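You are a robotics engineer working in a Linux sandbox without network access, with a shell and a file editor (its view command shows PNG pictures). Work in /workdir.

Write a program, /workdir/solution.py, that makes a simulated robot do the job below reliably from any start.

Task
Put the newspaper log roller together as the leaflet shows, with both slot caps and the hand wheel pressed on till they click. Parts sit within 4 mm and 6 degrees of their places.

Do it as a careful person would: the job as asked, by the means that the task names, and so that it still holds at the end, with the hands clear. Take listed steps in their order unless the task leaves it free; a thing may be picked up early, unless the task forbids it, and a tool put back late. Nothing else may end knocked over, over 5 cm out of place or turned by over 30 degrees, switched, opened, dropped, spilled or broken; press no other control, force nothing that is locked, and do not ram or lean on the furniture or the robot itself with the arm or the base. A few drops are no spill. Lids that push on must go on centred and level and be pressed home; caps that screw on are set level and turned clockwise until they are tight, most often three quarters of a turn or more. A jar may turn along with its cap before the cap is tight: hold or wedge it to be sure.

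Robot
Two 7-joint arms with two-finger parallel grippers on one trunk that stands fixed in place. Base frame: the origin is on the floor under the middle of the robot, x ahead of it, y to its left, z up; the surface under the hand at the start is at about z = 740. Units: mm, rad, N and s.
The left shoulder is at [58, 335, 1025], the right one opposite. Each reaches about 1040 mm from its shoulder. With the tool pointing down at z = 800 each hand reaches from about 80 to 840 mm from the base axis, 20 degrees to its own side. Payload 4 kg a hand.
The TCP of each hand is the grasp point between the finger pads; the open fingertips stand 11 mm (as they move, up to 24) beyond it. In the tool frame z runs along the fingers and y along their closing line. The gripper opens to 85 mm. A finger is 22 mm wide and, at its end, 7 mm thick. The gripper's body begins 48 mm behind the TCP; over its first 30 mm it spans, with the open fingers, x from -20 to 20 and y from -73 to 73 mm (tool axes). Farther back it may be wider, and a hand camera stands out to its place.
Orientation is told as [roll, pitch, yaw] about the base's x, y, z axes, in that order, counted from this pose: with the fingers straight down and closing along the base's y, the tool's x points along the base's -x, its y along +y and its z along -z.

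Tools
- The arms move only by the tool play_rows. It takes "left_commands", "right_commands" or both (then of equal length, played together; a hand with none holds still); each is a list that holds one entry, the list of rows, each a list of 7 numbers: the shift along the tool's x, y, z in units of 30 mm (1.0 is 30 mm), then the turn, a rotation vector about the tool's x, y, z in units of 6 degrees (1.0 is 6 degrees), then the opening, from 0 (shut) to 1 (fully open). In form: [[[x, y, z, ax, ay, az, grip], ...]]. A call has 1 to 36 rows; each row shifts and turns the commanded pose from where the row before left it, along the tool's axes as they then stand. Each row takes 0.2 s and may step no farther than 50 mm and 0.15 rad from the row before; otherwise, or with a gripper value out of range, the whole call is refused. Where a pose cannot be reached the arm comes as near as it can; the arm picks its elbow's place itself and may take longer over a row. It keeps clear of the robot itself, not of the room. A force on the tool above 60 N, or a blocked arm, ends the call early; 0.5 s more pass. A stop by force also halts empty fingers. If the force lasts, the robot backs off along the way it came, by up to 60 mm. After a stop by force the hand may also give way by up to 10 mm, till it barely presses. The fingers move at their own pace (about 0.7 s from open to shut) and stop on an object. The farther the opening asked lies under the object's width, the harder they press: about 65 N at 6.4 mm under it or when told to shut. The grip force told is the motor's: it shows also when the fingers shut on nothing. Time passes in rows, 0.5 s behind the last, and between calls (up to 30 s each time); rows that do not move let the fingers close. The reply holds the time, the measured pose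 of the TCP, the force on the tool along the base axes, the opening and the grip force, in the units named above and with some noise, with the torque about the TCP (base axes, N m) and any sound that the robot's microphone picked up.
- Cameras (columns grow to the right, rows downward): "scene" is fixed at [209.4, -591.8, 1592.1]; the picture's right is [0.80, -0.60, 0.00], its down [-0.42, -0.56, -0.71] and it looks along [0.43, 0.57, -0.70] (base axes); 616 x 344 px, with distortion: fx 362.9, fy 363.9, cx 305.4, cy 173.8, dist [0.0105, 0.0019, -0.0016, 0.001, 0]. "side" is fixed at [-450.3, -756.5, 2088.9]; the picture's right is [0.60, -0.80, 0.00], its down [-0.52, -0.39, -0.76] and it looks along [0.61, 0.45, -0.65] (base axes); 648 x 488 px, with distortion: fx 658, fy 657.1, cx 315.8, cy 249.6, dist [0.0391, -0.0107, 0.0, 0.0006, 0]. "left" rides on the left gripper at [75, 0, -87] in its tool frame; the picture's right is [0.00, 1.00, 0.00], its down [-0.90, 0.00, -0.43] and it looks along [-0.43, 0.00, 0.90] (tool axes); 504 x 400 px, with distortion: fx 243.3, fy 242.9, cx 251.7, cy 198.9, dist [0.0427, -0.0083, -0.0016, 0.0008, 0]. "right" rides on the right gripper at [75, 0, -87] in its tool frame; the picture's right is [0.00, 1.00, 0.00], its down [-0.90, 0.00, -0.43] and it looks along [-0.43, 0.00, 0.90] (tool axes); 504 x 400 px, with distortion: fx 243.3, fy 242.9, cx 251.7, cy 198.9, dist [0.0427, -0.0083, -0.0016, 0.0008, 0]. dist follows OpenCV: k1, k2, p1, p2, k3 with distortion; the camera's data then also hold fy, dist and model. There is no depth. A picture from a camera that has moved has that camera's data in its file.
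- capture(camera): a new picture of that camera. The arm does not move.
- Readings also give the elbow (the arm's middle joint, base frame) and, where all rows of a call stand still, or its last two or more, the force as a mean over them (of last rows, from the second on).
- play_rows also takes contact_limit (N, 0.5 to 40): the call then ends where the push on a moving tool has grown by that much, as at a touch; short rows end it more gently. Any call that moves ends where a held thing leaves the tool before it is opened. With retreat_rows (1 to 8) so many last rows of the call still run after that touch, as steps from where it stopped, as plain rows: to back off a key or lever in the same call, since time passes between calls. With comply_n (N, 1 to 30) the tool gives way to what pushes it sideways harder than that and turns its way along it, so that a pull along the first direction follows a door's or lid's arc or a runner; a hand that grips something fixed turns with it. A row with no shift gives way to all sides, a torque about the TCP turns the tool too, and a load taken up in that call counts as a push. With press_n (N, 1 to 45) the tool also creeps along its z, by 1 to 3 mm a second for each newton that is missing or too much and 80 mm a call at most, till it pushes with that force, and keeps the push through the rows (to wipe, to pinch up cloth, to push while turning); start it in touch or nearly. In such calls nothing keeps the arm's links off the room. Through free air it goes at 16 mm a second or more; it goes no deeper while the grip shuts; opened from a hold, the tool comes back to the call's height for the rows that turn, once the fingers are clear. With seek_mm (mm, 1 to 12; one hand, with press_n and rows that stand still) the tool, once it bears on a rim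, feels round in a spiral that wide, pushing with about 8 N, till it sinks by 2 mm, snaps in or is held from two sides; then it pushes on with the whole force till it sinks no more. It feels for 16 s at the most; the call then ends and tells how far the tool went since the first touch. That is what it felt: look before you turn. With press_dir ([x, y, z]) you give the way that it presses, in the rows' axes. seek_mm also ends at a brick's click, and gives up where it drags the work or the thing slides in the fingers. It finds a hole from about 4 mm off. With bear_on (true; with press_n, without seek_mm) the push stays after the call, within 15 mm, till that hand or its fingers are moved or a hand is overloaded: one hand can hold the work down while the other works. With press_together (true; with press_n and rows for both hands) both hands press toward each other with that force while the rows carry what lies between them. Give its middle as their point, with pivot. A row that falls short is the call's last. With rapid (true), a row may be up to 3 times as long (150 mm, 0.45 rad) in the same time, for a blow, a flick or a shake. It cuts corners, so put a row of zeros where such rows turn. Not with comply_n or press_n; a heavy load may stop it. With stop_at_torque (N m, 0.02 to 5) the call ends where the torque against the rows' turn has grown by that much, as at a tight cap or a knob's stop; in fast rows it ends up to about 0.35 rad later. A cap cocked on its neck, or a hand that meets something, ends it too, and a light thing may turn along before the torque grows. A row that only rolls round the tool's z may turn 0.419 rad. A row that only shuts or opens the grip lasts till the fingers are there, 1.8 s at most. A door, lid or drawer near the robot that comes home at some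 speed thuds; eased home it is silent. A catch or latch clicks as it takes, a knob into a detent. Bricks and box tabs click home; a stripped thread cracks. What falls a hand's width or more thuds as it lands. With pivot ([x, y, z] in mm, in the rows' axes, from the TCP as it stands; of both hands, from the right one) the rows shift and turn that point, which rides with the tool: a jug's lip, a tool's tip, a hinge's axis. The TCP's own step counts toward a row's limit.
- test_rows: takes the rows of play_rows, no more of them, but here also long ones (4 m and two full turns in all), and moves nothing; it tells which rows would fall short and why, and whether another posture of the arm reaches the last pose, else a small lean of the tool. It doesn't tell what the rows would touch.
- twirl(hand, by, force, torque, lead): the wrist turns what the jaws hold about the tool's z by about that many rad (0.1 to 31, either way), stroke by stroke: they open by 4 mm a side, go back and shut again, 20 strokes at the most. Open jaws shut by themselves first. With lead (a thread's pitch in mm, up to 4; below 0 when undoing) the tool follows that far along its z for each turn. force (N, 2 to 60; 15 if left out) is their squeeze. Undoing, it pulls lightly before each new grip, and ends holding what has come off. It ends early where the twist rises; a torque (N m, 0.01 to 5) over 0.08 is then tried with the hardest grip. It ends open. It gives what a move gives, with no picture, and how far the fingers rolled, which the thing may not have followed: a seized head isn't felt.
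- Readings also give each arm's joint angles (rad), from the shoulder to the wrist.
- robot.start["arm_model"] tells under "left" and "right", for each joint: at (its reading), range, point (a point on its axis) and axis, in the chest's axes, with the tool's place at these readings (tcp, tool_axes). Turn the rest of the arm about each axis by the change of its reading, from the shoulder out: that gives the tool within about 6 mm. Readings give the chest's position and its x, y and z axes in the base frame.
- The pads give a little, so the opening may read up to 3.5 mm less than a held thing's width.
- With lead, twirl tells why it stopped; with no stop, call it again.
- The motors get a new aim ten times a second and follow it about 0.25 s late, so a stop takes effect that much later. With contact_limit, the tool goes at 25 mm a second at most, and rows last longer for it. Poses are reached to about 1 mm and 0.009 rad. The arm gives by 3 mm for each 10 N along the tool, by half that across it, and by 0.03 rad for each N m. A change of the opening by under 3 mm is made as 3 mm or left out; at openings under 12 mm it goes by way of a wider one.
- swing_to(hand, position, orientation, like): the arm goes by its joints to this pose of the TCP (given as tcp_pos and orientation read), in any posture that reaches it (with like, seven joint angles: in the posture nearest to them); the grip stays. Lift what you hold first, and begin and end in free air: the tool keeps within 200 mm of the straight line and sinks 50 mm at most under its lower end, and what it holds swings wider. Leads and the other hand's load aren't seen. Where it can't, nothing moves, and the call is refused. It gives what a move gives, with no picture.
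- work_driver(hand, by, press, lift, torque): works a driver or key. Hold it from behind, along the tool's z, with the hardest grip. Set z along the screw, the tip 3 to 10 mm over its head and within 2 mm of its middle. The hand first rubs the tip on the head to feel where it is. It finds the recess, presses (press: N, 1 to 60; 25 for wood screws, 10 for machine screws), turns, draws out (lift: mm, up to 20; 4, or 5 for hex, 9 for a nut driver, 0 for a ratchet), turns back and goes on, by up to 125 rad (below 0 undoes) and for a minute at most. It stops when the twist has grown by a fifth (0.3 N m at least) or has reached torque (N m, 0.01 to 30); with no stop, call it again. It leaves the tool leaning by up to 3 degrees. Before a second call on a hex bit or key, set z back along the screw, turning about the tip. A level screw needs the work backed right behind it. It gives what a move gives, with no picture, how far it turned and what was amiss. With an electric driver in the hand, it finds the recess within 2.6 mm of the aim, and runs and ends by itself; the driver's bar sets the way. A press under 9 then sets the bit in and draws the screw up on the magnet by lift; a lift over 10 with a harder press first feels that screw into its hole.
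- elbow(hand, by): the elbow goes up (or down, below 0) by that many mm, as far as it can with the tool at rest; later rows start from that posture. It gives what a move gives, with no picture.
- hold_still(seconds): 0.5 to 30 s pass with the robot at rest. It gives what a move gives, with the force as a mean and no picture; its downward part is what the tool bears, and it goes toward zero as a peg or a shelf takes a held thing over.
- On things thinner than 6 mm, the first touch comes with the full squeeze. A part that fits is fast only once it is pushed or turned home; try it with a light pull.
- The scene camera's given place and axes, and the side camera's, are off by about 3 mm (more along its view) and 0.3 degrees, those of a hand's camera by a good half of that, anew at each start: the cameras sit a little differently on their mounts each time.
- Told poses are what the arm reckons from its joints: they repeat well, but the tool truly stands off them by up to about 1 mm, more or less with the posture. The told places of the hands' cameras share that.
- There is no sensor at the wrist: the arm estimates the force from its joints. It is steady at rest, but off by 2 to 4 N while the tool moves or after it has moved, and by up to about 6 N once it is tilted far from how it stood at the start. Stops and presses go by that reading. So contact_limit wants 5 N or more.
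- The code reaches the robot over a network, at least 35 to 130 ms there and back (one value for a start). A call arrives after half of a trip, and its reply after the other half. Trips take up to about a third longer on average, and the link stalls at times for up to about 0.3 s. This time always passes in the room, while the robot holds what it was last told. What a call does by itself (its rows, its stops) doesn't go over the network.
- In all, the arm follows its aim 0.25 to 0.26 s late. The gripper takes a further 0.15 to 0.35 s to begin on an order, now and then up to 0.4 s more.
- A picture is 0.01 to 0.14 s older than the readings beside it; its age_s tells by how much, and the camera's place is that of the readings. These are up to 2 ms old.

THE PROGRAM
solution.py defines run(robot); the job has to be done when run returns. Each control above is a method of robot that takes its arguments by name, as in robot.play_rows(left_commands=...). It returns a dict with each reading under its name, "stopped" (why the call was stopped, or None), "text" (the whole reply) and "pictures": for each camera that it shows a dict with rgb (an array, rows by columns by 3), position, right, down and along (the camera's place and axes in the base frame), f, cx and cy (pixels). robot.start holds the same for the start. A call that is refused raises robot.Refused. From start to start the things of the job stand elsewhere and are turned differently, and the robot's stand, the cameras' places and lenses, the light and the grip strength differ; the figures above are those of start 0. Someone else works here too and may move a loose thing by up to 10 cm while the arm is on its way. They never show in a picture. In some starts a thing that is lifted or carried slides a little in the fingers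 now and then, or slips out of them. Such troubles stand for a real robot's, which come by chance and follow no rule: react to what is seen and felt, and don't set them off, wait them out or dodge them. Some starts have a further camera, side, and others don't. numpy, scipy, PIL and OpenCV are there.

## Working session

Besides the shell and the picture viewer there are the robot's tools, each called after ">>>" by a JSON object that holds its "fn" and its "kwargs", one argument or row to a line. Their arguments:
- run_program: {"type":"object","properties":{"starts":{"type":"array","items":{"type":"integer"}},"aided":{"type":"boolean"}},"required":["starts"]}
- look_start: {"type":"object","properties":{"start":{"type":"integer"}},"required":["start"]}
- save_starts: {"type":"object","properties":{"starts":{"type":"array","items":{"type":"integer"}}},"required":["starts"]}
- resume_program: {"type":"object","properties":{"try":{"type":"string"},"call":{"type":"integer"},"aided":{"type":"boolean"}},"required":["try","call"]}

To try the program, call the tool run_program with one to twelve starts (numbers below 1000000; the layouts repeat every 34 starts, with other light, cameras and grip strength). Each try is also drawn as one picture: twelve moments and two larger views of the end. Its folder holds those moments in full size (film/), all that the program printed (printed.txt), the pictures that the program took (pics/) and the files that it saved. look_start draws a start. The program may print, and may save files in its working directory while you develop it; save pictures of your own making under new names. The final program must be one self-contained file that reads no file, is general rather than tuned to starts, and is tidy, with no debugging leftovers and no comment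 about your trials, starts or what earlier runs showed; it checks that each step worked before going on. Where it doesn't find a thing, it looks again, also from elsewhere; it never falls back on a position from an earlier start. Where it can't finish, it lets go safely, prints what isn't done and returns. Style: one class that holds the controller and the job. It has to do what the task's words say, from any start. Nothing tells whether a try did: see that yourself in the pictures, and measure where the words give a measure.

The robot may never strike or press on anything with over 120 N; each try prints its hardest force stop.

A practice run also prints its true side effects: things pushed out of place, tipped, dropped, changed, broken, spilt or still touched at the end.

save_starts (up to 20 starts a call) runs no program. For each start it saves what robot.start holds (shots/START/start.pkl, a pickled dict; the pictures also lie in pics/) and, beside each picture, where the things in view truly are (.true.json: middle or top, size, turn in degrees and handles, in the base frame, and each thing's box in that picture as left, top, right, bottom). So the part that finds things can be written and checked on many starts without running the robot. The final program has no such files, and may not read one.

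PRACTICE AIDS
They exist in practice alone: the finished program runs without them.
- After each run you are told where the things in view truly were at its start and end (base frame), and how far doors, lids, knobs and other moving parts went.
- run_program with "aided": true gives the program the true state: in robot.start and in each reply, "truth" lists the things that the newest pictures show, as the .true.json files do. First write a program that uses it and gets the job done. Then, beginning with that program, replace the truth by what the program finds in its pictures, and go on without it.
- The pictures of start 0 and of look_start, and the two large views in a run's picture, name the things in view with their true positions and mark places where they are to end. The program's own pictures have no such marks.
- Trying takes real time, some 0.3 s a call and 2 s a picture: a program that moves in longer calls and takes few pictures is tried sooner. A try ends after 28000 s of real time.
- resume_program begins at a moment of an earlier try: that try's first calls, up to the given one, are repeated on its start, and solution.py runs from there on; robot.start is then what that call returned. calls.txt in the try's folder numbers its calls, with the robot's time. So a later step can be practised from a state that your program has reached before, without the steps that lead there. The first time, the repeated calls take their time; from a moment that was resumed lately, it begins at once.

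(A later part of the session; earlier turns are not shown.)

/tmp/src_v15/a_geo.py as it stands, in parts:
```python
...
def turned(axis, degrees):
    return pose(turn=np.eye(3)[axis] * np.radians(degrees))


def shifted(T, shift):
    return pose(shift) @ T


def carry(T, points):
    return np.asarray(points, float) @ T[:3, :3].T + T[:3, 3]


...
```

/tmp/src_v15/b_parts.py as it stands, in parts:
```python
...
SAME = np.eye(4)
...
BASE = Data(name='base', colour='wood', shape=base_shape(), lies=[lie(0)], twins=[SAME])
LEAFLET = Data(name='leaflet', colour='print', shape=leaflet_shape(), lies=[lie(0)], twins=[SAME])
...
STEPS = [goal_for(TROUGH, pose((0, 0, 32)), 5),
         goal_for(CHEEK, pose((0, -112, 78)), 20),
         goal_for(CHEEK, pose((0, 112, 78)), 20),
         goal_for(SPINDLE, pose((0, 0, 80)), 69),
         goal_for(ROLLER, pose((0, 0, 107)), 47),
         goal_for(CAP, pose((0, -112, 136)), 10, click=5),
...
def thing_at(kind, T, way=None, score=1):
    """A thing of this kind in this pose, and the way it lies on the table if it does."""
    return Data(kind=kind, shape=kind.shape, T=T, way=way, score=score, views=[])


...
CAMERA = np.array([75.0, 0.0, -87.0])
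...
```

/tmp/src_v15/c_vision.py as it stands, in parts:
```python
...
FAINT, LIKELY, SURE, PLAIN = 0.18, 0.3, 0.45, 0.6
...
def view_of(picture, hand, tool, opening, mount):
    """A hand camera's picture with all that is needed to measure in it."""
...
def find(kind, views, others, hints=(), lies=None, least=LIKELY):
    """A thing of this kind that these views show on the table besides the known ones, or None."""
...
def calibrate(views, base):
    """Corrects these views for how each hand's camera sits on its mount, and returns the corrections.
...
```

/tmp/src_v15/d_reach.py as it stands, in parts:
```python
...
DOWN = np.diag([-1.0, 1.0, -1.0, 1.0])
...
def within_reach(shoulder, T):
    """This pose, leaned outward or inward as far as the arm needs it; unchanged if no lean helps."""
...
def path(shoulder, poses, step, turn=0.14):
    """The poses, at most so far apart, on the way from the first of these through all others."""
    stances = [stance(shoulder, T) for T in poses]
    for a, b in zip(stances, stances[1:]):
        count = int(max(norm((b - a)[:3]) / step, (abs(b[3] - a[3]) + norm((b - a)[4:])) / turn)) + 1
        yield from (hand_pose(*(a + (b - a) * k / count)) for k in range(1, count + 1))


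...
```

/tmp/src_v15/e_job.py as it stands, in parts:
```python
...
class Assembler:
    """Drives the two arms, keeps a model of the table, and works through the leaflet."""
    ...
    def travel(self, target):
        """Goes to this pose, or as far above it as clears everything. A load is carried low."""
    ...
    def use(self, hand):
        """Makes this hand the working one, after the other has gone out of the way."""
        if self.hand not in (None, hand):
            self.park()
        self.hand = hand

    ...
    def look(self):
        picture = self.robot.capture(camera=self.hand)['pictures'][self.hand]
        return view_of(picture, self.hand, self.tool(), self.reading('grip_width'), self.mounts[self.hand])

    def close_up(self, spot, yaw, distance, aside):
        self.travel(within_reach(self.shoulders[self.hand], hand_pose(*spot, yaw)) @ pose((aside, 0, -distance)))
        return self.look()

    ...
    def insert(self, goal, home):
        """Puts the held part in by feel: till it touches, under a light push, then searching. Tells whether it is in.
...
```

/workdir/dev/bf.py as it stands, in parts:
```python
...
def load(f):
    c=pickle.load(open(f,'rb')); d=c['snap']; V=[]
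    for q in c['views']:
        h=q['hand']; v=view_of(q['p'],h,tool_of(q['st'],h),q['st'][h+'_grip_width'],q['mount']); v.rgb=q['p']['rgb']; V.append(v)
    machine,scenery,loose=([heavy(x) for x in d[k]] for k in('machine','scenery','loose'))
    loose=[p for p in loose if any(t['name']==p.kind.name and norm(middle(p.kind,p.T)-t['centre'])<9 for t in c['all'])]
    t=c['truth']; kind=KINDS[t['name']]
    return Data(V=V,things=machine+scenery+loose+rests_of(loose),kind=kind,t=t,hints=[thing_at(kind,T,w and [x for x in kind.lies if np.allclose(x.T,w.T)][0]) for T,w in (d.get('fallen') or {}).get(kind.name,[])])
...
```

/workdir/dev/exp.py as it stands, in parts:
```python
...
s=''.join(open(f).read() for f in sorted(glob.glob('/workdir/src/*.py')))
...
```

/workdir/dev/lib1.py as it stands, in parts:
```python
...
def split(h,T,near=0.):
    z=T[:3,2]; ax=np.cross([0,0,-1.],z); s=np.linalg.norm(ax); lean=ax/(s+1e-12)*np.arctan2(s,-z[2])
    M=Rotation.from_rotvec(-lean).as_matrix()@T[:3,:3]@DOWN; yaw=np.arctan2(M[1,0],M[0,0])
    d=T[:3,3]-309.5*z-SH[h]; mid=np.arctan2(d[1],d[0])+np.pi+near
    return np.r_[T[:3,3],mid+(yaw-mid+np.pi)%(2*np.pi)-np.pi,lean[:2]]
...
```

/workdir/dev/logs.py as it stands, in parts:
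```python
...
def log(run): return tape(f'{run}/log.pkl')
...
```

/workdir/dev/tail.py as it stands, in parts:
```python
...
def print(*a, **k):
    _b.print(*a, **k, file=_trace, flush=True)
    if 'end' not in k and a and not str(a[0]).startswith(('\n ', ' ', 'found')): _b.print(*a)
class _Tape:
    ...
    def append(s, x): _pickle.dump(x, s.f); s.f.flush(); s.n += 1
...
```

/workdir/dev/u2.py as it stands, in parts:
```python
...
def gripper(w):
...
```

>>> {"fn": "run_program", "kwargs": {
  "starts": [1010,1011,1012,1013,1014,1015,1016,1017,1018,1019]
}}

```text
start 1010: the program ran to its end; ended at 474 s after 252 calls; force stops 0; side effects: none; picture: runs/047_start1010/film.png
truly, at the start (base frame, mm): side cheek middle [663.0, 398.0, 808.0], turned -118.0 degrees; side cheek middle [639.0, 352.0, 808.0], turned -118.0 degrees; water trough middle [486.0, 248.0, 754.0], turned -2.0 degrees; feed board middle [619.0, 539.0, 746.0], turned -159.0 degrees; winding spindle middle [616.0, -226.0, 759.0], turned -81.0 degrees; pressure roller middle [612.0, -284.0, 764.0], turned -81.0 degrees; slot cap middle [854.0, 365.0, 748.0], turned 102.0 degrees; slot cap middle [740.0, 276.0, 748.0], turned -123.0 degrees; hand wheel middle [570.0, -378.0, 772.0], turned -25.0 degrees; cheek holder middle [651.0, 375.0, 753.0], turned -118.0 degrees; shaft rest middle [608.0, -256.0, 752.0], turned -81.0 degrees
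truly, at the end (base frame, mm): side cheek middle [640.0, 112.0, 818.0], turned -90.0 degrees; side cheek middle [640.0, -112.0, 818.0], turned -90.0 degrees; water trough middle [639.0, 0.0, 772.0], turned -90.0 degrees; feed board middle [580.0, 0.0, 809.0], turned 90.0 degrees; winding spindle middle [639.0, -14.0, 820.0], turned 180.0 degrees; pressure roller middle [640.0, -1.0, 846.0], turned 0.0 degrees; slot cap middle [640.0, 112.0, 876.0], turned 90.0 degrees; slot cap middle [640.0, -112.0, 876.0], turned -90.0 degrees; hand wheel middle [639.0, -151.0, 820.0], turned 0.0 degrees; wheel rest middle [567.0, -385.0, 749.0], turned -114.0 degrees; cheek holder middle [651.0, 375.0, 753.0], turned -118.0 degrees
The log roller is put together.

start 1011: the program ran to its end; ended at 897 s after 462 calls; force stops 0; side effects: none; picture: runs/047_start1011/film.png
truly, at the start (base frame, mm): side cheek middle [792.0, 344.0, 808.0], turned -119.0 degrees; side cheek middle [767.0, 298.0, 808.0], turned -119.0 degrees; water trough middle [447.0, -88.0, 754.0], turned 129.0 degrees; feed board middle [822.0, 124.0, 746.0], turned 121.0 degrees; winding spindle middle [576.0, -298.0, 759.0], turned -94.0 degrees; pressure roller middle [559.0, -353.0, 764.0], turned -94.0 degrees; slot cap middle [617.0, 140.0, 748.0], turned -103.0 degrees; slot cap middle [510.0, 96.0, 748.0], turned 90.0 degrees; hand wheel middle [665.0, -504.0, 772.0], turned 28.0 degrees; shaft rest middle [561.0, -325.0, 752.0], turned -94.0 degrees; wheel rest middle [669.0, -510.0, 749.0], turned -62.0 degrees
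truly, at the end (base frame, mm): side cheek middle [640.0, 12.0, 818.0], turned -90.0 degrees; side cheek middle [640.0, -212.0, 818.0], turned -90.0 degrees; water trough middle [640.0, -100.0, 772.0], turned 90.0 degrees; feed board middle [580.0, -100.0, 809.0], turned 90.0 degrees; winding spindle middle [640.0, -114.0, 820.0], turned 180.0 degrees; pressure roller middle [640.0, -101.0, 846.0], turned 0.0 degrees; slot cap middle [640.0, 13.0, 876.0], turned -90.0 degrees; slot cap middle [640.0, -212.0, 876.0], turned -90.0 degrees; hand wheel middle [639.0, -251.0, 820.0], turned 0.0 degrees; wheel rest middle [669.0, -510.0, 749.0], turned -62.0 degrees; shaft rest middle [560.0, -326.0, 752.0], turned -94.0 degrees
the slot cap has left the fingers; looking again
the slot cap has left the fingers; looking again
the slot cap has left the fingers; looking again
the hand wheel has left the fingers; looking again
The log roller is put together.

start 1012: the program ran to its end; ended at 562 s after 300 calls; force stops 0; side effects: none; picture: runs/047_start1012/film.png
truly, at the start (base frame, mm): side cheek middle [651.0, 413.0, 808.0], turned -114.0 degrees; side cheek middle [631.0, 365.0, 808.0], turned -114.0 degrees; water trough middle [761.0, 155.0, 754.0], turned 95.0 degrees; feed board middle [504.0, 392.0, 746.0], turned -86.0 degrees; winding spindle middle [643.0, -197.0, 759.0], turned -93.0 degrees; pressure roller middle [627.0, -252.0, 764.0], turned -93.0 degrees; slot cap middle [552.0, 265.0, 748.0], turned 82.0 degrees; slot cap middle [627.0, 194.0, 748.0], turned 141.0 degrees; hand wheel middle [707.0, -346.0, 772.0], turned 8.0 degrees; shaft rest middle [628.0, -224.0, 752.0], turned -93.0 degrees; cheek holder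 middle [641.0, 389.0, 753.0], turned -114.0 degrees; wheel rest middle [708.0, -353.0, 749.0], turned -82.0 degrees
truly, at the end (base frame, mm): side cheek middle [640.0, 112.0, 818.0], turned -90.0 degrees; side cheek middle [640.0, -112.0, 818.0], turned -90.0 degrees; water trough middle [640.0, 0.0, 772.0], turned 90.0 degrees; feed board middle [580.0, 0.0, 809.0], turned 90.0 degrees; winding spindle middle [640.0, -14.0, 820.0], turned -180.0 degrees; pressure roller middle [640.0, 0.0, 846.0], turned 0.0 degrees; slot cap middle [640.0, 112.0, 876.0], turned 90.0 degrees; slot cap middle [640.0, -112.0, 876.0], turned 90.0 degrees; hand wheel middle [640.0, -151.0, 820.0], turned 0.0 degrees; cheek holder middle [641.0, 389.0, 753.0], turned -114.0 degrees
the slot cap has left the fingers; looking again
The log roller is put together.

start 1013: the program ran to its end; ended at 461 s after 251 calls; force stops 0; side effects: none; picture: runs/047_start1013/film.png
truly, at the start (base frame, mm): side cheek middle [728.0, 512.0, 808.0], turned -86.0 degrees; side cheek middle [732.0, 460.0, 808.0], turned -86.0 degrees; water trough middle [623.0, 334.0, 754.0], turned -24.0 degrees; feed board middle [512.0, 598.0, 746.0], turned 27.0 degrees; winding spindle middle [710.0, -124.0, 759.0], turned -83.0 degrees; pressure roller middle [704.0, -181.0, 764.0], turned -83.0 degrees; slot cap middle [559.0, 508.0, 748.0], turned -75.0 degrees; slot cap middle [903.0, 540.0, 748.0], turned -47.0 degrees; hand wheel middle [578.0, -289.0, 772.0], turned -25.0 degrees; wheel rest middle [575.0, -295.0, 749.0], turned -115.0 degrees; shaft rest middle [700.0, -153.0, 752.0], turned -83.0 degrees
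truly, at the end (base frame, mm): side cheek middle [690.0, 212.0, 818.0], turned -90.0 degrees; side cheek middle [690.0, -12.0, 818.0], turned -90.0 degrees; water trough middle [689.0, 101.0, 772.0], turned -90.0 degrees; feed board middle [630.0, 100.0, 809.0], turned -90.0 degrees; winding spindle middle [690.0, 88.0, 820.0], turned 180.0 degrees; pressure roller middle [689.0, 99.0, 846.0], turned 0.0 degrees; slot cap middle [690.0, -11.0, 876.0], turned -90.0 degrees; slot cap middle [690.0, 212.0, 876.0], turned -90.0 degrees; hand wheel middle [690.0, -49.0, 820.0], turned 0.0 degrees
The log roller is put together.

start 1014: the program ran to its end; ended at 665 s after 340 calls; force stops 0; side effects: none; picture: runs/047_start1014/film.png
truly, at the start (base frame, mm): side cheek middle [639.0, 250.0, 808.0], turned -87.0 degrees; side cheek middle [642.0, 199.0, 808.0], turned -87.0 degrees; water trough middle [519.0, 80.0, 754.0], turned 35.0 degrees; feed board middle [497.0, 386.0, 746.0], turned -13.0 degrees; winding spindle middle [661.0, -322.0, 759.0], turned -96.0 degrees; pressure roller middle [643.0, -377.0, 764.0], turned -96.0 degrees; slot cap middle [529.0, 274.0, 748.0], turned 132.0 degrees; slot cap middle [913.0, 127.0, 748.0], turned 149.0 degrees; hand wheel middle [730.0, -471.0, 772.0], turned 26.0 degrees; cheek holder middle [640.0, 224.0, 753.0], turned -87.0 degrees; shaft rest middle [646.0, -349.0, 752.0], turned -96.0 degrees
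truly, at the end (base frame, mm): side cheek middle [690.0, 12.0, 818.0], turned -90.0 degrees; side cheek middle [690.0, -212.0, 818.0], turned -90.0 degrees; water trough middle [690.0, -100.0, 772.0], turned 90.0 degrees; feed board middle [630.0, -100.0, 809.0], turned -90.0 degrees; winding spindle middle [690.0, -114.0, 820.0], turned 180.0 degrees; pressure roller middle [690.0, -101.0, 846.0], turned 0.0 degrees; slot cap middle [690.0, -212.0, 876.0], turned 90.0 degrees; slot cap middle [690.0, 12.0, 876.0], turned 90.0 degrees; hand wheel middle [690.0, -251.0, 820.0], turned 0.0 degrees
the water trough is no longer where it was; looking again
the hand wheel has left the fingers; looking again
The log roller is put together.

start 1015: the program ran to its end; ended at 453 s after 249 calls; force stops 0; side effects: none; picture: runs/047_start1015/film.png
truly, at the start (base frame, mm): side cheek middle [662.0, 418.0, 808.0], turned -79.0 degrees; side cheek middle [672.0, 367.0, 808.0], turned -79.0 degrees; water trough middle [511.0, 196.0, 754.0], turned 18.0 degrees; feed board middle [735.0, 200.0, 746.0], turned -35.0 degrees; winding spindle middle [621.0, -190.0, 759.0], turned -90.0 degrees; pressure roller middle [608.0, -246.0, 764.0], turned -90.0 degrees; slot cap middle [802.0, 321.0, 748.0], turned -42.0 degrees; slot cap middle [528.0, 384.0, 748.0], turned -158.0 degrees; hand wheel middle [689.0, -357.0, 772.0], turned 37.0 degrees; shaft rest middle [608.0, -218.0, 752.0], turned -90.0 degrees; cheek holder middle [667.0, 393.0, 753.0], turned -79.0 degrees; wheel rest middle [693.0, -362.0, 749.0], turned -53.0 degrees
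truly, at the end (base frame, mm): side cheek middle [640.0, 112.0, 818.0], turned -90.0 degrees; side cheek middle [640.0, -112.0, 818.0], turned -90.0 degrees; water trough middle [640.0, 0.0, 772.0], turned -90.0 degrees; feed board middle [580.0, 0.0, 809.0], turned -90.0 degrees; winding spindle middle [640.0, -13.0, 820.0], turned -180.0 degrees; pressure roller middle [640.0, 1.0, 846.0], turned 0.0 degrees; slot cap middle [640.0, -112.0, 876.0], turned -90.0 degrees; slot cap middle [640.0, 112.0, 876.0], turned -90.0 degrees; hand wheel middle [640.0, -150.0, 820.0], turned 0.0 degrees
The log roller is put together.

start 1016: the program ran to its end; ended at 539 s after 287 calls; force stops 0; side effects: none; picture: runs/047_start1016/film.png
truly, at the start (base frame, mm): side cheek middle [686.0, 456.0, 808.0], turned -87.0 degrees; side cheek middle [689.0, 404.0, 808.0], turned -87.0 degrees; water trough middle [453.0, 204.0, 754.0], turned -103.0 degrees; feed board middle [519.0, 448.0, 746.0], turned 165.0 degrees; winding spindle middle [633.0, -140.0, 759.0], turned -90.0 degrees; pressure roller middle [620.0, -196.0, 764.0], turned -90.0 degrees; slot cap middle [414.0, 545.0, 748.0], turned 46.0 degrees; slot cap middle [687.0, 297.0, 748.0], turned -18.0 degrees; hand wheel middle [679.0, -303.0, 772.0], turned -21.0 degrees; shaft rest middle [620.0, -168.0, 752.0], turned -90.0 degrees; cheek holder middle [688.0, 430.0, 753.0], turned -87.0 degrees
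truly, at the end (base frame, mm): side cheek middle [640.0, 162.0, 818.0], turned -90.0 degrees; side cheek middle [640.0, -62.0, 818.0], turned -90.0 degrees; water trough middle [640.0, 50.0, 772.0], turned -90.0 degrees; feed board middle [580.0, 50.0, 809.0], turned 90.0 degrees; winding spindle middle [640.0, 37.0, 820.0], turned 180.0 degrees; pressure roller middle [640.0, 49.0, 847.0], turned 0.0 degrees; slot cap middle [640.0, 162.0, 876.0], turned 90.0 degrees; slot cap middle [640.0, -62.0, 876.0], turned -90.0 degrees; hand wheel middle [640.0, -100.0, 820.0], turned 0.0 degrees; cheek holder middle [687.0, 430.0, 753.0], turned -87.0 degrees
the feed board is no longer where it was; looking again
The log roller is put together.

start 1017: the program ran to its end; ended at 543 s after 285 calls; force stops 0; side effects: none; picture: runs/047_start1017/film.png
truly, at the start (base frame, mm): side cheek middle [697.0, 387.0, 808.0], turned -73.0 degrees; side cheek middle [712.0, 337.0, 808.0], turned -73.0 degrees; water trough middle [604.0, 173.0, 754.0], turned -141.0 degrees; feed board middle [444.0, 446.0, 746.0], turned 83.0 degrees; winding spindle middle [597.0, -233.0, 759.0], turned -120.0 degrees; pressure roller middle [557.0, -275.0, 764.0], turned -120.0 degrees; slot cap middle [572.0, -42.0, 748.0], turned 171.0 degrees; slot cap middle [812.0, 404.0, 748.0], turned -127.0 degrees; hand wheel middle [592.0, -428.0, 772.0], turned 14.0 degrees; shaft rest middle [572.0, -251.0, 752.0], turned -120.0 degrees; wheel rest middle [594.0, -435.0, 749.0], turned -76.0 degrees
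truly, at the end (base frame, mm): side cheek middle [690.0, 62.0, 818.0], turned -90.0 degrees; side cheek middle [690.0, -162.0, 818.0], turned -90.0 degrees; water trough middle [690.0, -49.0, 772.0], turned -90.0 degrees; feed board middle [630.0, -50.0, 809.0], turned -90.0 degrees; winding spindle middle [690.0, -64.0, 820.0], turned 180.0 degrees; pressure roller middle [689.0, -50.0, 846.0], turned 0.0 degrees; slot cap middle [690.0, -162.0, 876.0], turned 90.0 degrees; slot cap middle [690.0, 63.0, 876.0], turned -90.0 degrees; hand wheel middle [690.0, -201.0, 820.0], turned 0.0 degrees; wheel rest middle [593.0, -435.0, 749.0], turned -76.0 degrees
the feed board is no longer where it was; looking again
The log roller is put together.

start 1018: the program ran to its end; ended at 483 s after 268 calls; force stops 0; side effects: none; picture: runs/047_start1018/film.png
truly, at the start (base frame, mm): side cheek middle [712.0, 441.0, 808.0], turned -100.0 degrees; side cheek middle [703.0, 390.0, 808.0], turned -100.0 degrees; water trough middle [562.0, 206.0, 754.0], turned -3.0 degrees; feed board middle [724.0, 315.0, 746.0], turned -3.0 degrees; winding spindle middle [623.0, -209.0, 759.0], turned -107.0 degrees; pressure roller middle [594.0, -259.0, 764.0], turned -107.0 degrees; slot cap middle [728.0, 172.0, 748.0], turned -175.0 degrees; slot cap middle [579.0, 362.0, 748.0], turned -55.0 degrees; hand wheel middle [663.0, -383.0, 772.0], turned 27.0 degrees; shaft rest middle [602.0, -232.0, 752.0], turned -107.0 degrees
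truly, at the end (base frame, mm): side cheek middle [640.0, 112.0, 818.0], turned -90.0 degrees; side cheek middle [640.0, -112.0, 818.0], turned -90.0 degrees; water trough middle [640.0, 0.0, 772.0], turned -90.0 degrees; feed board middle [580.0, 0.0, 809.0], turned -90.0 degrees; winding spindle middle [640.0, -13.0, 820.0], turned -180.0 degrees; pressure roller middle [640.0, 1.0, 846.0], turned 0.0 degrees; slot cap middle [640.0, -112.0, 876.0], turned -90.0 degrees; slot cap middle [640.0, 112.0, 876.0], turned -90.0 degrees; hand wheel middle [640.0, -150.0, 820.0], turned 0.0 degrees
The log roller is put together.

start 1019: the program ran to its end; ended at 1114 s after 510 calls; force stops 0; side effects: none; picture: runs/047_start1019/film.png
truly, at the start (base frame, mm): side cheek middle [727.0, 367.0, 808.0], turned -58.0 degrees; side cheek middle [755.0, 323.0, 808.0], turned -58.0 degrees; water trough middle [746.0, 13.0, 754.0], turned -85.0 degrees; feed board middle [510.0, 246.0, 746.0], turned -18.0 degrees; winding spindle middle [635.0, -215.0, 759.0], turned -96.0 degrees; pressure roller middle [617.0, -269.0, 764.0], turned -96.0 degrees; slot cap middle [443.0, -22.0, 748.0], turned 176.0 degrees; slot cap middle [482.0, 375.0, 748.0], turned 127.0 degrees; hand wheel middle [662.0, -397.0, 772.0], turned 1.0 degrees; shaft rest middle [620.0, -241.0, 752.0], turned -96.0 degrees; cheek holder middle [741.0, 345.0, 753.0], turned -58.0 degrees; wheel rest middle [662.0, -404.0, 749.0], turned -89.0 degrees
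truly, at the end (base frame, mm): side cheek middle [640.0, 112.0, 818.0], turned -90.0 degrees; side cheek middle [640.0, -112.0, 818.0], turned -90.0 degrees; water trough middle [643.0, 1.0, 775.0], turned -90.0 degrees; feed board middle [580.0, 0.0, 809.0], turned -90.0 degrees; winding spindle middle [640.0, -14.0, 820.0], turned -180.0 degrees; pressure roller middle [640.0, -1.0, 846.0], turned 0.0 degrees; slot cap middle [640.0, -112.0, 876.0], turned 90.0 degrees; slot cap middle [640.0, 112.0, 876.0], turned 90.0 degrees; hand wheel middle [641.0, -151.0, 820.0], turned 0.0 degrees; wheel rest middle [662.0, -404.0, 749.0], turned -89.0 degrees
the feed board has left the fingers; looking again
the feed board has left the fingers; looking again
the right hand did not arrive (None); looking again
the feed board has left the fingers; looking again
the right hand did not arrive (None); looking again
the feed board has left the fingers; looking again
the feed board has left the fingers; looking again
The log roller is put together.
```

View /workdir/runs/047_start1019/film.png

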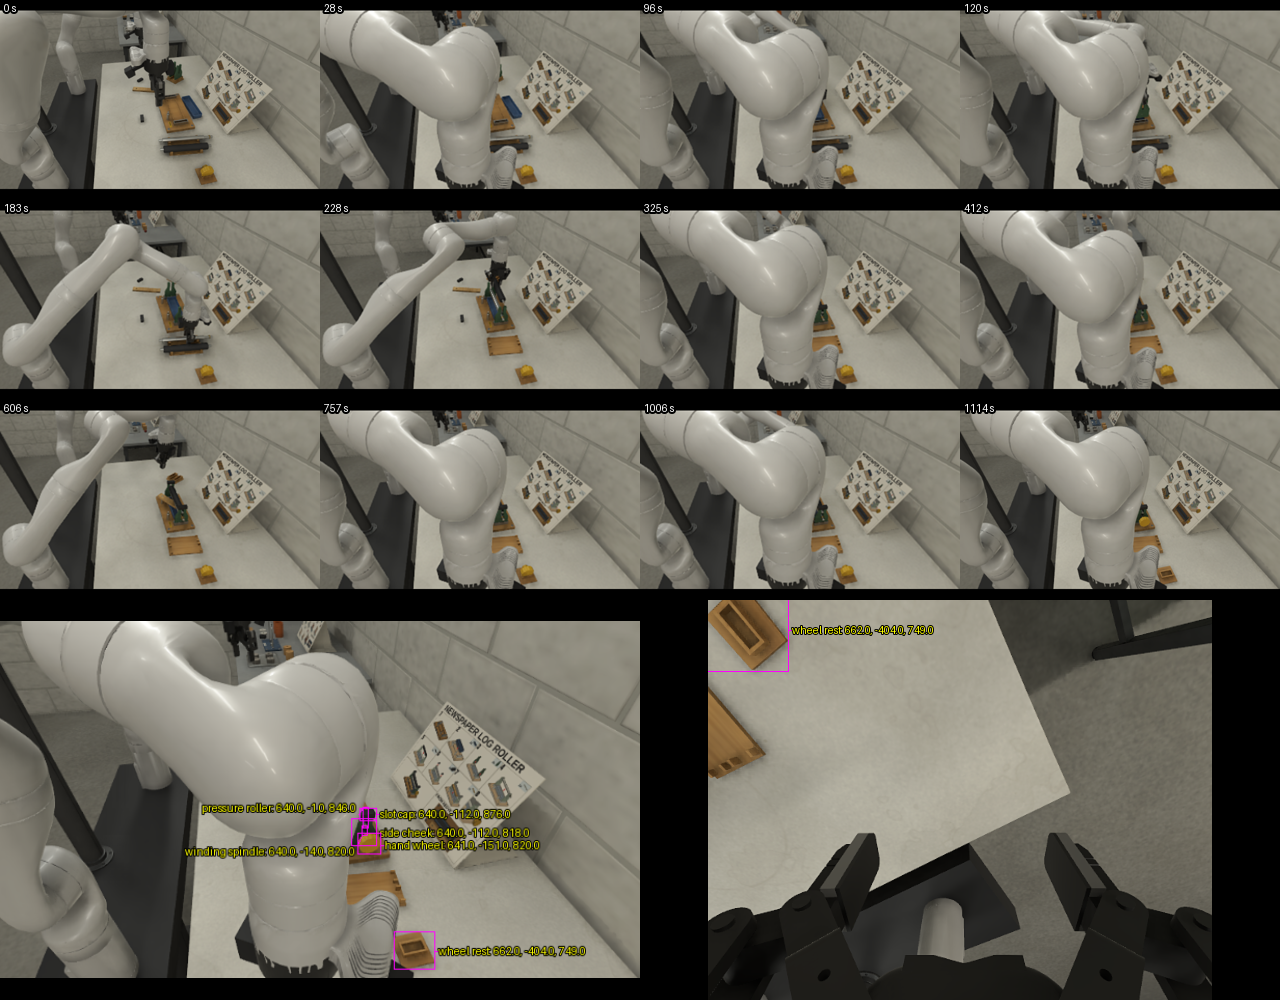

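```bash
cd /workdir && ls runs/047_start1019 runs/047_start1019/film; ls runs/047_start1019/pics | wc -l; cat runs/047_start1019/printed.txt; sed -n 215,262p runs/047_start1019/calls.txt | cut -c1-200
```

```text
runs/047_start1019:
calls.txt
film
film.png
pics
printed.txt
solution.py

runs/047_start1019/film:
00_0s.png
01_28s.png
02_96s.png
03_120s.png
04_183s.png
05_228s.png
06_325s.png
07_412s.png
08_606s.png
09_757s.png
10_1006s.png
11_1114s.png
302
the feed board has left the fingers; looking again
the feed board has left the fingers; looking again
the right hand did not arrive (None); looking again
the feed board has left the fingers; looking again
the right hand did not arrive (None); looking again
the feed board has left the fingers; looking again
the feed board has left the fingers; looking again
The log roller is put together.
215 390.2 s play_rows
216 390.4 s capture
217 393.2 s play_rows
218 393.2 s capture
219 396.9 s play_rows
220 397.0 s capture
221 412.1 s play_rows
222 412.2 s capture
223 415.4 s play_rows
224 415.5 s capture
225 418.9 s play_rows
226 419.1 s capture
227 422.3 s play_rows
228 422.4 s capture
229 458.7 s play_rows
230 465.6 s play_rows
231 467.1 s play_rows
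232 467.2 s capture
233 471.0 s play_rows
234 471.1 s capture
235 472.2 s play_rows
236 474.0 s play_rows
237 475.4 s play_rows
238 476.6 s play_rows
239 477.6 s play_rows
240 479.6 s play_rows
241 486.4 s play_rows
242 490.1 s play_rows
243 490.2 s capture
244 492.9 s play_rows
245 492.9 s capture
246 496.0 s play_rows
247 496.1 s capture
248 498.1 s play_rows
249 498.2 s capture
250 501.9 s play_rows
251 501.9 s capture
252 507.8 s play_rows
253 510.8 s play_rows
254 510.9 s capture
255 513.7 s play_rows
256 513.8 s capture
257 517.0 s play_rows
258 517.1 s capture
259 519.9 s play_rows
260 520.0 s capture
261 524.4 s play_rows
262 524.5 s capture
```

```bash
cd /workdir && ls runs/047_start1019/pics | grep png | tr '\n' ' '; python3 - <<'E'
import json,glob
f=sorted(glob.glob('runs/047_start1019/pics/*.json'))[60]; print(f,open(f).read())
E
```

```text
000_left.png 000_right.png 000_scene.png 000_side.png 007_right.png 009_right.png 011_right.png 014_right.png 016_right.png 022_left.png 024_left.png 026_left.png 029_left.png 031_left.png 035_left.png 037_left.png 044_left.png 046_left.png 056_left.png 060_left.png 062_left.png 069_left.png 071_left.png 080_left.png 084_left.png 086_left.png 092_left.png 094_left.png 103_left.png 108_right.png 111_right.png 116_right.png 119_right.png 129_right.png 133_right.png 135_right.png 141_right.png 143_right.png 145_right.png 147_right.png 157_right.png 160_right.png 163_right.png 168_right.png 170_right.png 188_left.png 190_left.png 196_left.png 198_left.png 212_left.png 214_left.png 219_left.png 221_left.png 233_right.png 235_right.png 237_right.png 239_right.png 241_right.png 245_left.png 247_left.png 249_left.png 251_left.png 253_left.png 256_left.png 258_left.png 260_left.png 262_left.png 267_right.png 269_right.png 279_right.png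 281_right.png 283_right.png 285_right.png 287_right.png 290_left.png 293_left.png 295_left.png 297_left.png 299_left.png 301_left.png 304_left.png 306_left.png 308_left.png 312_right.png 314_right.png 317_right.png 319_right.png 331_right.png 333_right.png 335_right.png 337_right.png 339_right.png 343_left.png 345_left.png 347_left.png 349_left.png 351_left.png 353_left.png 356_left.png 358_left.png 360_left.png 365_right.png 367_right.png 370_right.png 372_right.png 384_right.png 386_right.png 388_right.png 390_right.png 392_right.png 395_left.png 397_left.png 399_left.png 401_left.png 403_left.png 406_left.png 408_left.png 410_left.png 413_left.png 416_left.png 418_left.png 421_left.png 423_left.png 428_left.png 430_left.png 432_left.png 441_left.png 444_left.png 456_right.png 458_right.png 460_right.png 462_right.png 464_right.png 467_left.png 469_left.png 472_left.png 474_left.png 476_left.png 479_left.png 481_left.png 483_left.png 486_left.png 489_left.png 491_left.png 496_left.png 498_left.png 510_left.png 514_right.png 516_right.png 521_right.png 523_right.png runs/047_start1019/pics/249_left.json {"position": [701.0, 209.6, 1109.4], "right": [0.0027, -1.0, -0.0028], "down": [-0.9991, -0.0026, -0.0442], "along": [0.0442, 0.0029, -0.9991], "f": 243.3, "cx": 251.7, "cy": 198.9, "fy": 242.9, "dist": [0.0427, -0.0083, -0.0016, 0.0008, 0], "model": "radial", "age_s": 0.049}
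```

```bash
cd /workdir && cat > dev/sheet.py <<'E'
import sys,glob,cv2,numpy as np
run=sys.argv[1]; ims=[]
for n in sys.argv[2:]:
    f=glob.glob(f'runs/{run}/pics/{n}_*.png')[0]; im=cv2.imread(f); im=(255*(im/255)**.8).astype(np.uint8); cv2.putText(im,n,(4,16),0,.6,(0,0,255),2); ims.append(im)
while len(ims)%4: ims.append(ims[0]*0)
cv2.imwrite('view/a.png',np.vstack([np.hstack(ims[i:i+4]) for i in range(0,len(ims),4)]))
E
python3 dev/sheet.py 047_start1019 221 239 262 269 285 308 314 319 337 360 367 372 390 410 430 432
```

```text
(no output)
```

View /workdir/view/a.png

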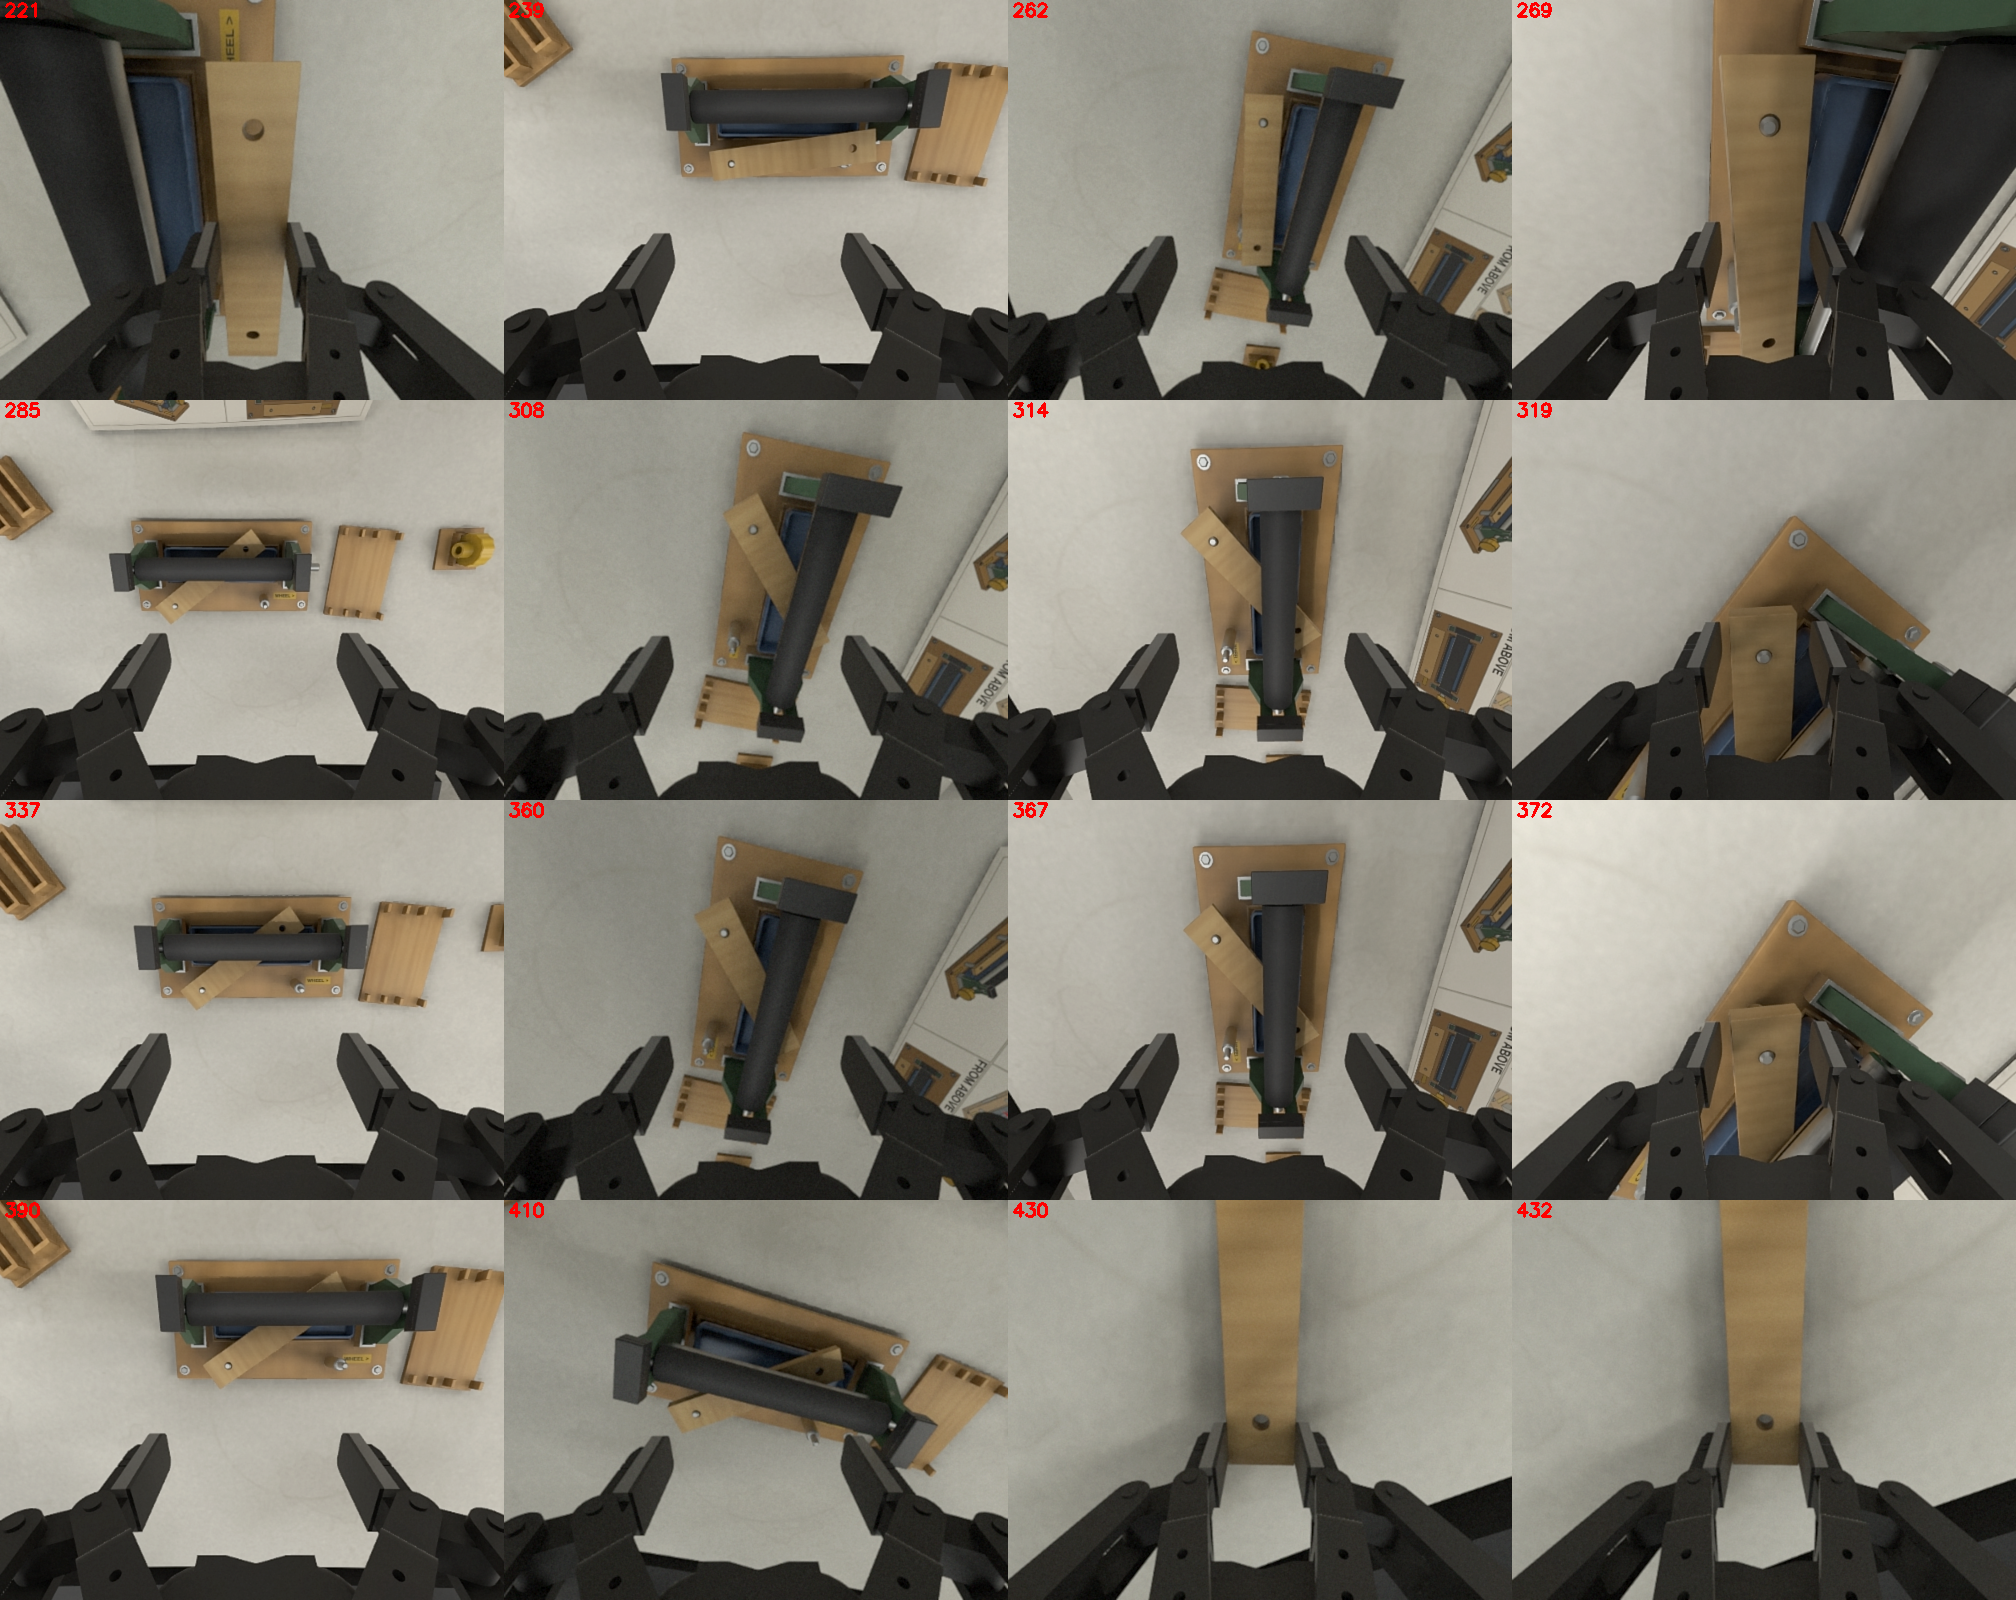

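```bash
cd /workdir && cat dev/tail.py; cat dev/exp.py; cat dev/mkexp.py; tail -5 runs/047_start1019/calls.txt; cat dev/logs.py
```

```text
# ---- development recorder (not part of the final program)
import pickle as _pickle, time as _time, builtins as _b
_trace = open('trace.txt', 'w')
def print(*a, **k):
    _b.print(*a, **k, file=_trace, flush=True)
    if 'end' not in k and a and not str(a[0]).startswith(('\n ', ' ', 'found')): _b.print(*a)
class _Tape:
    def __init__(s, name): s.f, s.n = open(name, 'wb'), 0
    def append(s, x): _pickle.dump(x, s.f); s.f.flush(); s.n += 1
    def __len__(s): return s.n
class _Recorder:
    def __init__(s, robot):
        s._r = robot; s.start = robot.start; s.Refused = robot.Refused; s.log = _Tape('log.pkl'); s.log.append(('start', {}, robot.start))
    def __getattr__(s, name):
        def call(**kw):
            r = getattr(s._r, name)(**kw); s.log.append((name, kw, r)); return r
        return call

_snaps = _Tape('snap.pkl')
_look = Assembler.look
def _light(t):
    if t is None: return None
    d = dict(T=getattr(t, 'T', None))
    if t.kind.name != 'rest': d.update(kind=t.kind.name, way=None if getattr(t, 'way', None) is None else [w is t.way for w in t.kind.lies].index(True))
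    else: d.update(rest=[k.name for k in (CHEEK, SPINDLE, ROLLER, WHEEL) if k.lies[0].rest is t.kind][0])
    if hasattr(t, 'gripped'): d.update(gripped=t.gripped, in_hand=t.in_hand, hold=[g is t.hold for g in t.kind.grips].index(True))
    return d
def _hooked(self, *a, **k):
    import sys
    v = _look(self, *a, **k)
    _snaps.append(dict(call=len(self.robot.log) - 1, by=sys._getframe(1).f_code.co_name, hand=self.hand, mounts=dict(self.mounts), held=_light(self.held),
                       machine=[_light(t) for t in self.machine], scenery=[_light(t) for t in self.scenery], loose=[_light(t) for t in self.loose], fallen={k: [(T, None) for T, w in v] for k, v in self.fallen.items()}))
    return v
Assembler.look = _hooked
_travel = Assembler.travel
def _dropping(self, target):
    # practice only: lets a share of the loads fall on the way
    if not (self.held and _DROP) or getattr(self.held, 'tested', 0): return _travel(self, target)
    self.held.tested = 1
    if not hasattr(self, '_rng'): self._rng = np.random.default_rng(int(abs(self.robot.start['left_tcp_pos'][0] * 1000 + self.robot.start['right_tcp_pos'][1] * 10)) + _SEED); self._dropped = {}
    n = len(self.machine)
    if self._dropped.get(n) or self._rng.random() > _DROP.get(self.held.kind.name.split()[1], 0): return _travel(self, target)
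    self._dropped[n] = 1; play = self.play; width = self.held.hold.width
    def broken(changes, **k):
        at = int(self._rng.uniform(_DROP.get('late', 0), _DROP.get('early', 1)) * len(changes)); start = max(0, at - 8)
        if start: play(changes[:start])
        rows = [[*(T[:3, 3] / 30).tolist(), *(turn_of(T) / np.radians(6)).tolist(), (self.openings[self.hand] if i < at - 1 else width + 14) / OPEN] for i, T in list(enumerate(changes))[start:at + 5]]
        self.state = self.robot.play_rows(**{f'{self.hand}_commands': [rows]})
        print(' DROPPED', self.held.kind.name, at, len(changes), self.tool()[:3, 3].round()); return 'dropped'
    self.play = broken
    try: _travel(self, target)
    finally: del self.play
Assembler.travel = _dropping
_insert = Assembler.insert
def _hovering(self, goal, home):
    # practice only: lets a share of the loads fall just before they go in
    if not hasattr(self, '_rng2'): self._rng2 = np.random.default_rng(int(abs(self.robot.start['left_tcp_pos'][0] * 1000)) + _SEED); self._hover = {}
    n, rng = len(self.machine), self._rng2
    if not goal.lie and not self._hover.get(n) and rng.random() < _DROP.get('h' + goal.kind.name.split()[1], 0):
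        self.move(shifted(self.aims[self.hand], np.r_[rng.normal(0, 2.5, 2), rng.uniform(0, 20)]) @ turned(2, rng.normal(0, 2)), step=10)
        self.jaws(self.held.hold.width + 8); print(' DROPPED', goal.kind.name, 'hover'); self._hover[n] = 1; self.check_load()
    if not goal.lie: self._hover[n] = 1
    return _insert(self, goal, home)
Assembler.insert = _hovering
if 'nopress' in _DROP:
    _press = Assembler.press
    Assembler.press = lambda self, *a: None if self.held else _press(self, *a)
_run = run
def run(robot):
    global _rec
    _rec = rec = _Recorder(robot); t0 = _time.process_time()
    try: _run(rec)
    finally:
        import resource; print('cpu', round(_time.process_time() - t0, 1), 'calls', len(rec.log), 'pictures', len(_snaps), 'MB', resource.getrusage(0).ru_maxrss // 1024)
import sys,glob
s=''.join(open(f).read() for f in sorted(glob.glob('/workdir/src/*.py')))
open('/workdir/solution.py','w').write(s+'\n'+open(sys.argv[1]).read()+open('/workdir/dev/tail.py').read())
import sys; sys.path.insert(0,'/workdir/dev')
from s0 import *
import pickle, base64
r,call=sys.argv[1],int(sys.argv[2])
import logs
d=None
f=open(r+'/snap.pkl','rb'); S=[]
while True:
    try: S.append(pickle.load(f))
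    except EOFError: break
d=next(x for x in S if x['call']>call and x['by']=='survey'); h=[x for x in S if x['call']<=call+1][-1]['hand']
open('/tmp/exp1.py','w').write(f'''
import pickle as _p, base64 as _64
_D=_p.loads(_64.b64decode({base64.b64encode(pickle.dumps(d))!r}))
def _thing(t):
    K={{k.name:k for k in (BASE,LEAFLET,TROUGH,CHEEK,SPINDLE,ROLLER,CAP,BOARD,WHEEL)}}
    if 'rest' in t: return thing_at(K[t['rest']].lies[0].rest,t['T'])
    return thing_at(K[t['kind']],t['T'],None if t['way'] is None else K[t['kind']].lies[t['way']])
def _stock(self):
    self.machine,self.scenery,self.loose=([_thing(t) for t in _D[k]] for k in ('machine','scenery','loose'))
    self.mounts,self.fallen,self.hand=_D['mounts'],_D['fallen'],{h!r}
    self._skip=len(self.machine)-1
Assembler.take_stock=_stock
_fit=Assembler.fit_part
def _fit2(self,goal):
    if self._skip: self._skip-=1; return
    _fit(self,goal)
Assembler.fit_part=_fit2
_DROP={{}}; _SEED=0
''')
print(h,d['call'],[(t.get('kind'),t['T'][:3,3].round()) for t in d['loose']])
506 1105.8 s play_rows
507 1107.0 s play_rows
508 1108.0 s play_rows
509 1109.0 s play_rows
510 1114.4 s play_rows
import pickle, numpy as np, cv2, sys
def tape(name):
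    f=open(name,'rb'); x=pickle.load(f)
    if isinstance(x,list): return x
    x=[x]
    while True:
        try: x.append(pickle.load(f))
        except Exception: return x
def log(run): return tape(f'{run}/log.pkl')
def shots(run):
    out=[]; st=None
    for i,(n,kw,r) in enumerate(log(run)):
        if 't' in r: st=r
        if n=='capture': out.append((i,kw['camera'],r['pictures'][kw['camera']],st,r.get('truth')))
    return out
def sheet(run,idx=None,out='view/a.png',cols=4,s=1.0,gamma=.8):
    S=shots(run); ims=[]
    for k,(i,h,p,st,_) in enumerate(S):
        if idx is not None and k not in idx: continue
        im=cv2.resize(p['rgb'][...,::-1],None,fx=s,fy=s,interpolation=cv2.INTER_CUBIC); im=(255*(im/255)**gamma).astype(np.uint8)
        cv2.putText(im,f'{k} (call {i}) {h} t={st["t"]}',(5,15),0,.5,(0,0,255),1); ims.append(im)
    while len(ims)%cols: ims.append(ims[0]*0)
    cv2.imwrite(out,np.vstack([np.hstack(ims[i:i+cols]) for i in range(0,len(ims),cols)]))
if __name__=='__main__':
    a=sys.argv; idx=eval(a[2]) if len(a)>2 else None
    sheet(a[1],idx,cols=int(a[3]) if len(a)>3 else 4,s=float(a[4]) if len(a)>4 else 1)
```

```bash
cd /workdir && export OMP_NUM_THREADS=1 OPENBLAS_NUM_THREADS=1; cat > dev/mk1019.py <<'E'
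from s0 import *
import json,base64
vs=[]
C=np.eye(4); C[:3]=np.column_stack([(0,1,0),(-.9026,0,-.4305),(-.4305,0,.9026),CAMERA])
for f in sorted(glob.glob('runs/047_start1019/pics/*.json'))[4:14]:
    p=json.load(open(f)); p['rgb']=cv2.imread(f[:-4]+'png')[...,::-1]; h=f.split('_')[-1][:-5]
    v=view_of(p,h,SAME,85,SAME); v.gripper.T=v.T@inv(C); vs.append(v)
base=find(BASE,vs,[]); M=calibrate(vs,base); L=find(LEAFLET,vs,[base],least=FAINT); print(base.T[:3,3],[M[h][:3,3] for h in M],L.T[:3,3])
open('/tmp/head1019.py','w').write(f'''
import pickle as _p, base64 as _64
_B,_M,_L=_p.loads(_64.b64decode({base64.b64encode(pickle.dumps((base.T,M,L.T)))!r}))
def _restore(self):
    self.machine=[thing_at(BASE,_B,BASE.lies[0])]+[thing_at(s.kind,_B@s.T) for s in STEPS]; self.mounts=_M; self.scenery=[thing_at(LEAFLET,_L,LEAFLET.lies[0])]
_DROP={{}}; _SEED=0
''')
E
python3 dev/mk1019.py; python3 - <<'E'
import sys; sys.path.insert(0,'dev')
from logs import *
import numpy as np
L=log('runs/046_start207'); p=L[0][2]['pictures']['left']; st=L[0][2]; print(p['along'],p['down'],st['left_orientation'])
E
cat /tmp/head1019.py > /tmp/exp2.py; cat >> /tmp/exp2.py <<'E'
def _go(self):
    _restore(self)
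    self.use('left')
    spot=self.machine[1].T[:3,3]
    for yaw in (np.pi,np.pi/2+.3,-2.2+2*np.pi):
        for d,a in ((150,0),(150,40)):
            self.close_up(spot,yaw,d,a)
    for x, y, yaw, tilt in ((-60, 0, 180, 20), (-20, -100, 180, 15), (-20, 100, 180, 15), (0, -150, 270, 5)):
        T = turned(2, yaw) @ turned(1, tilt) @ DOWN
        self.travel(within_reach(self.shoulders[self.hand], shifted(T, self.machine[0].T[:3, 3] + (x, y, 310) - carry(T, CAMERA))))
        self.look()
Assembler.run=_go
E
python3 dev/exp.py /tmp/exp2.py
```

```text
[640.4  -0.4 740. ] [array([-0.5,  0.2, -1.3]), array([-1.1,  1. , -2.6])] [946.8  -8.8 740. ]
[ 4.311e-01  7.000e-04 -9.023e-01] [ 0.9023 -0.0014  0.4311] [0.0, 0.0, 0.0]
```

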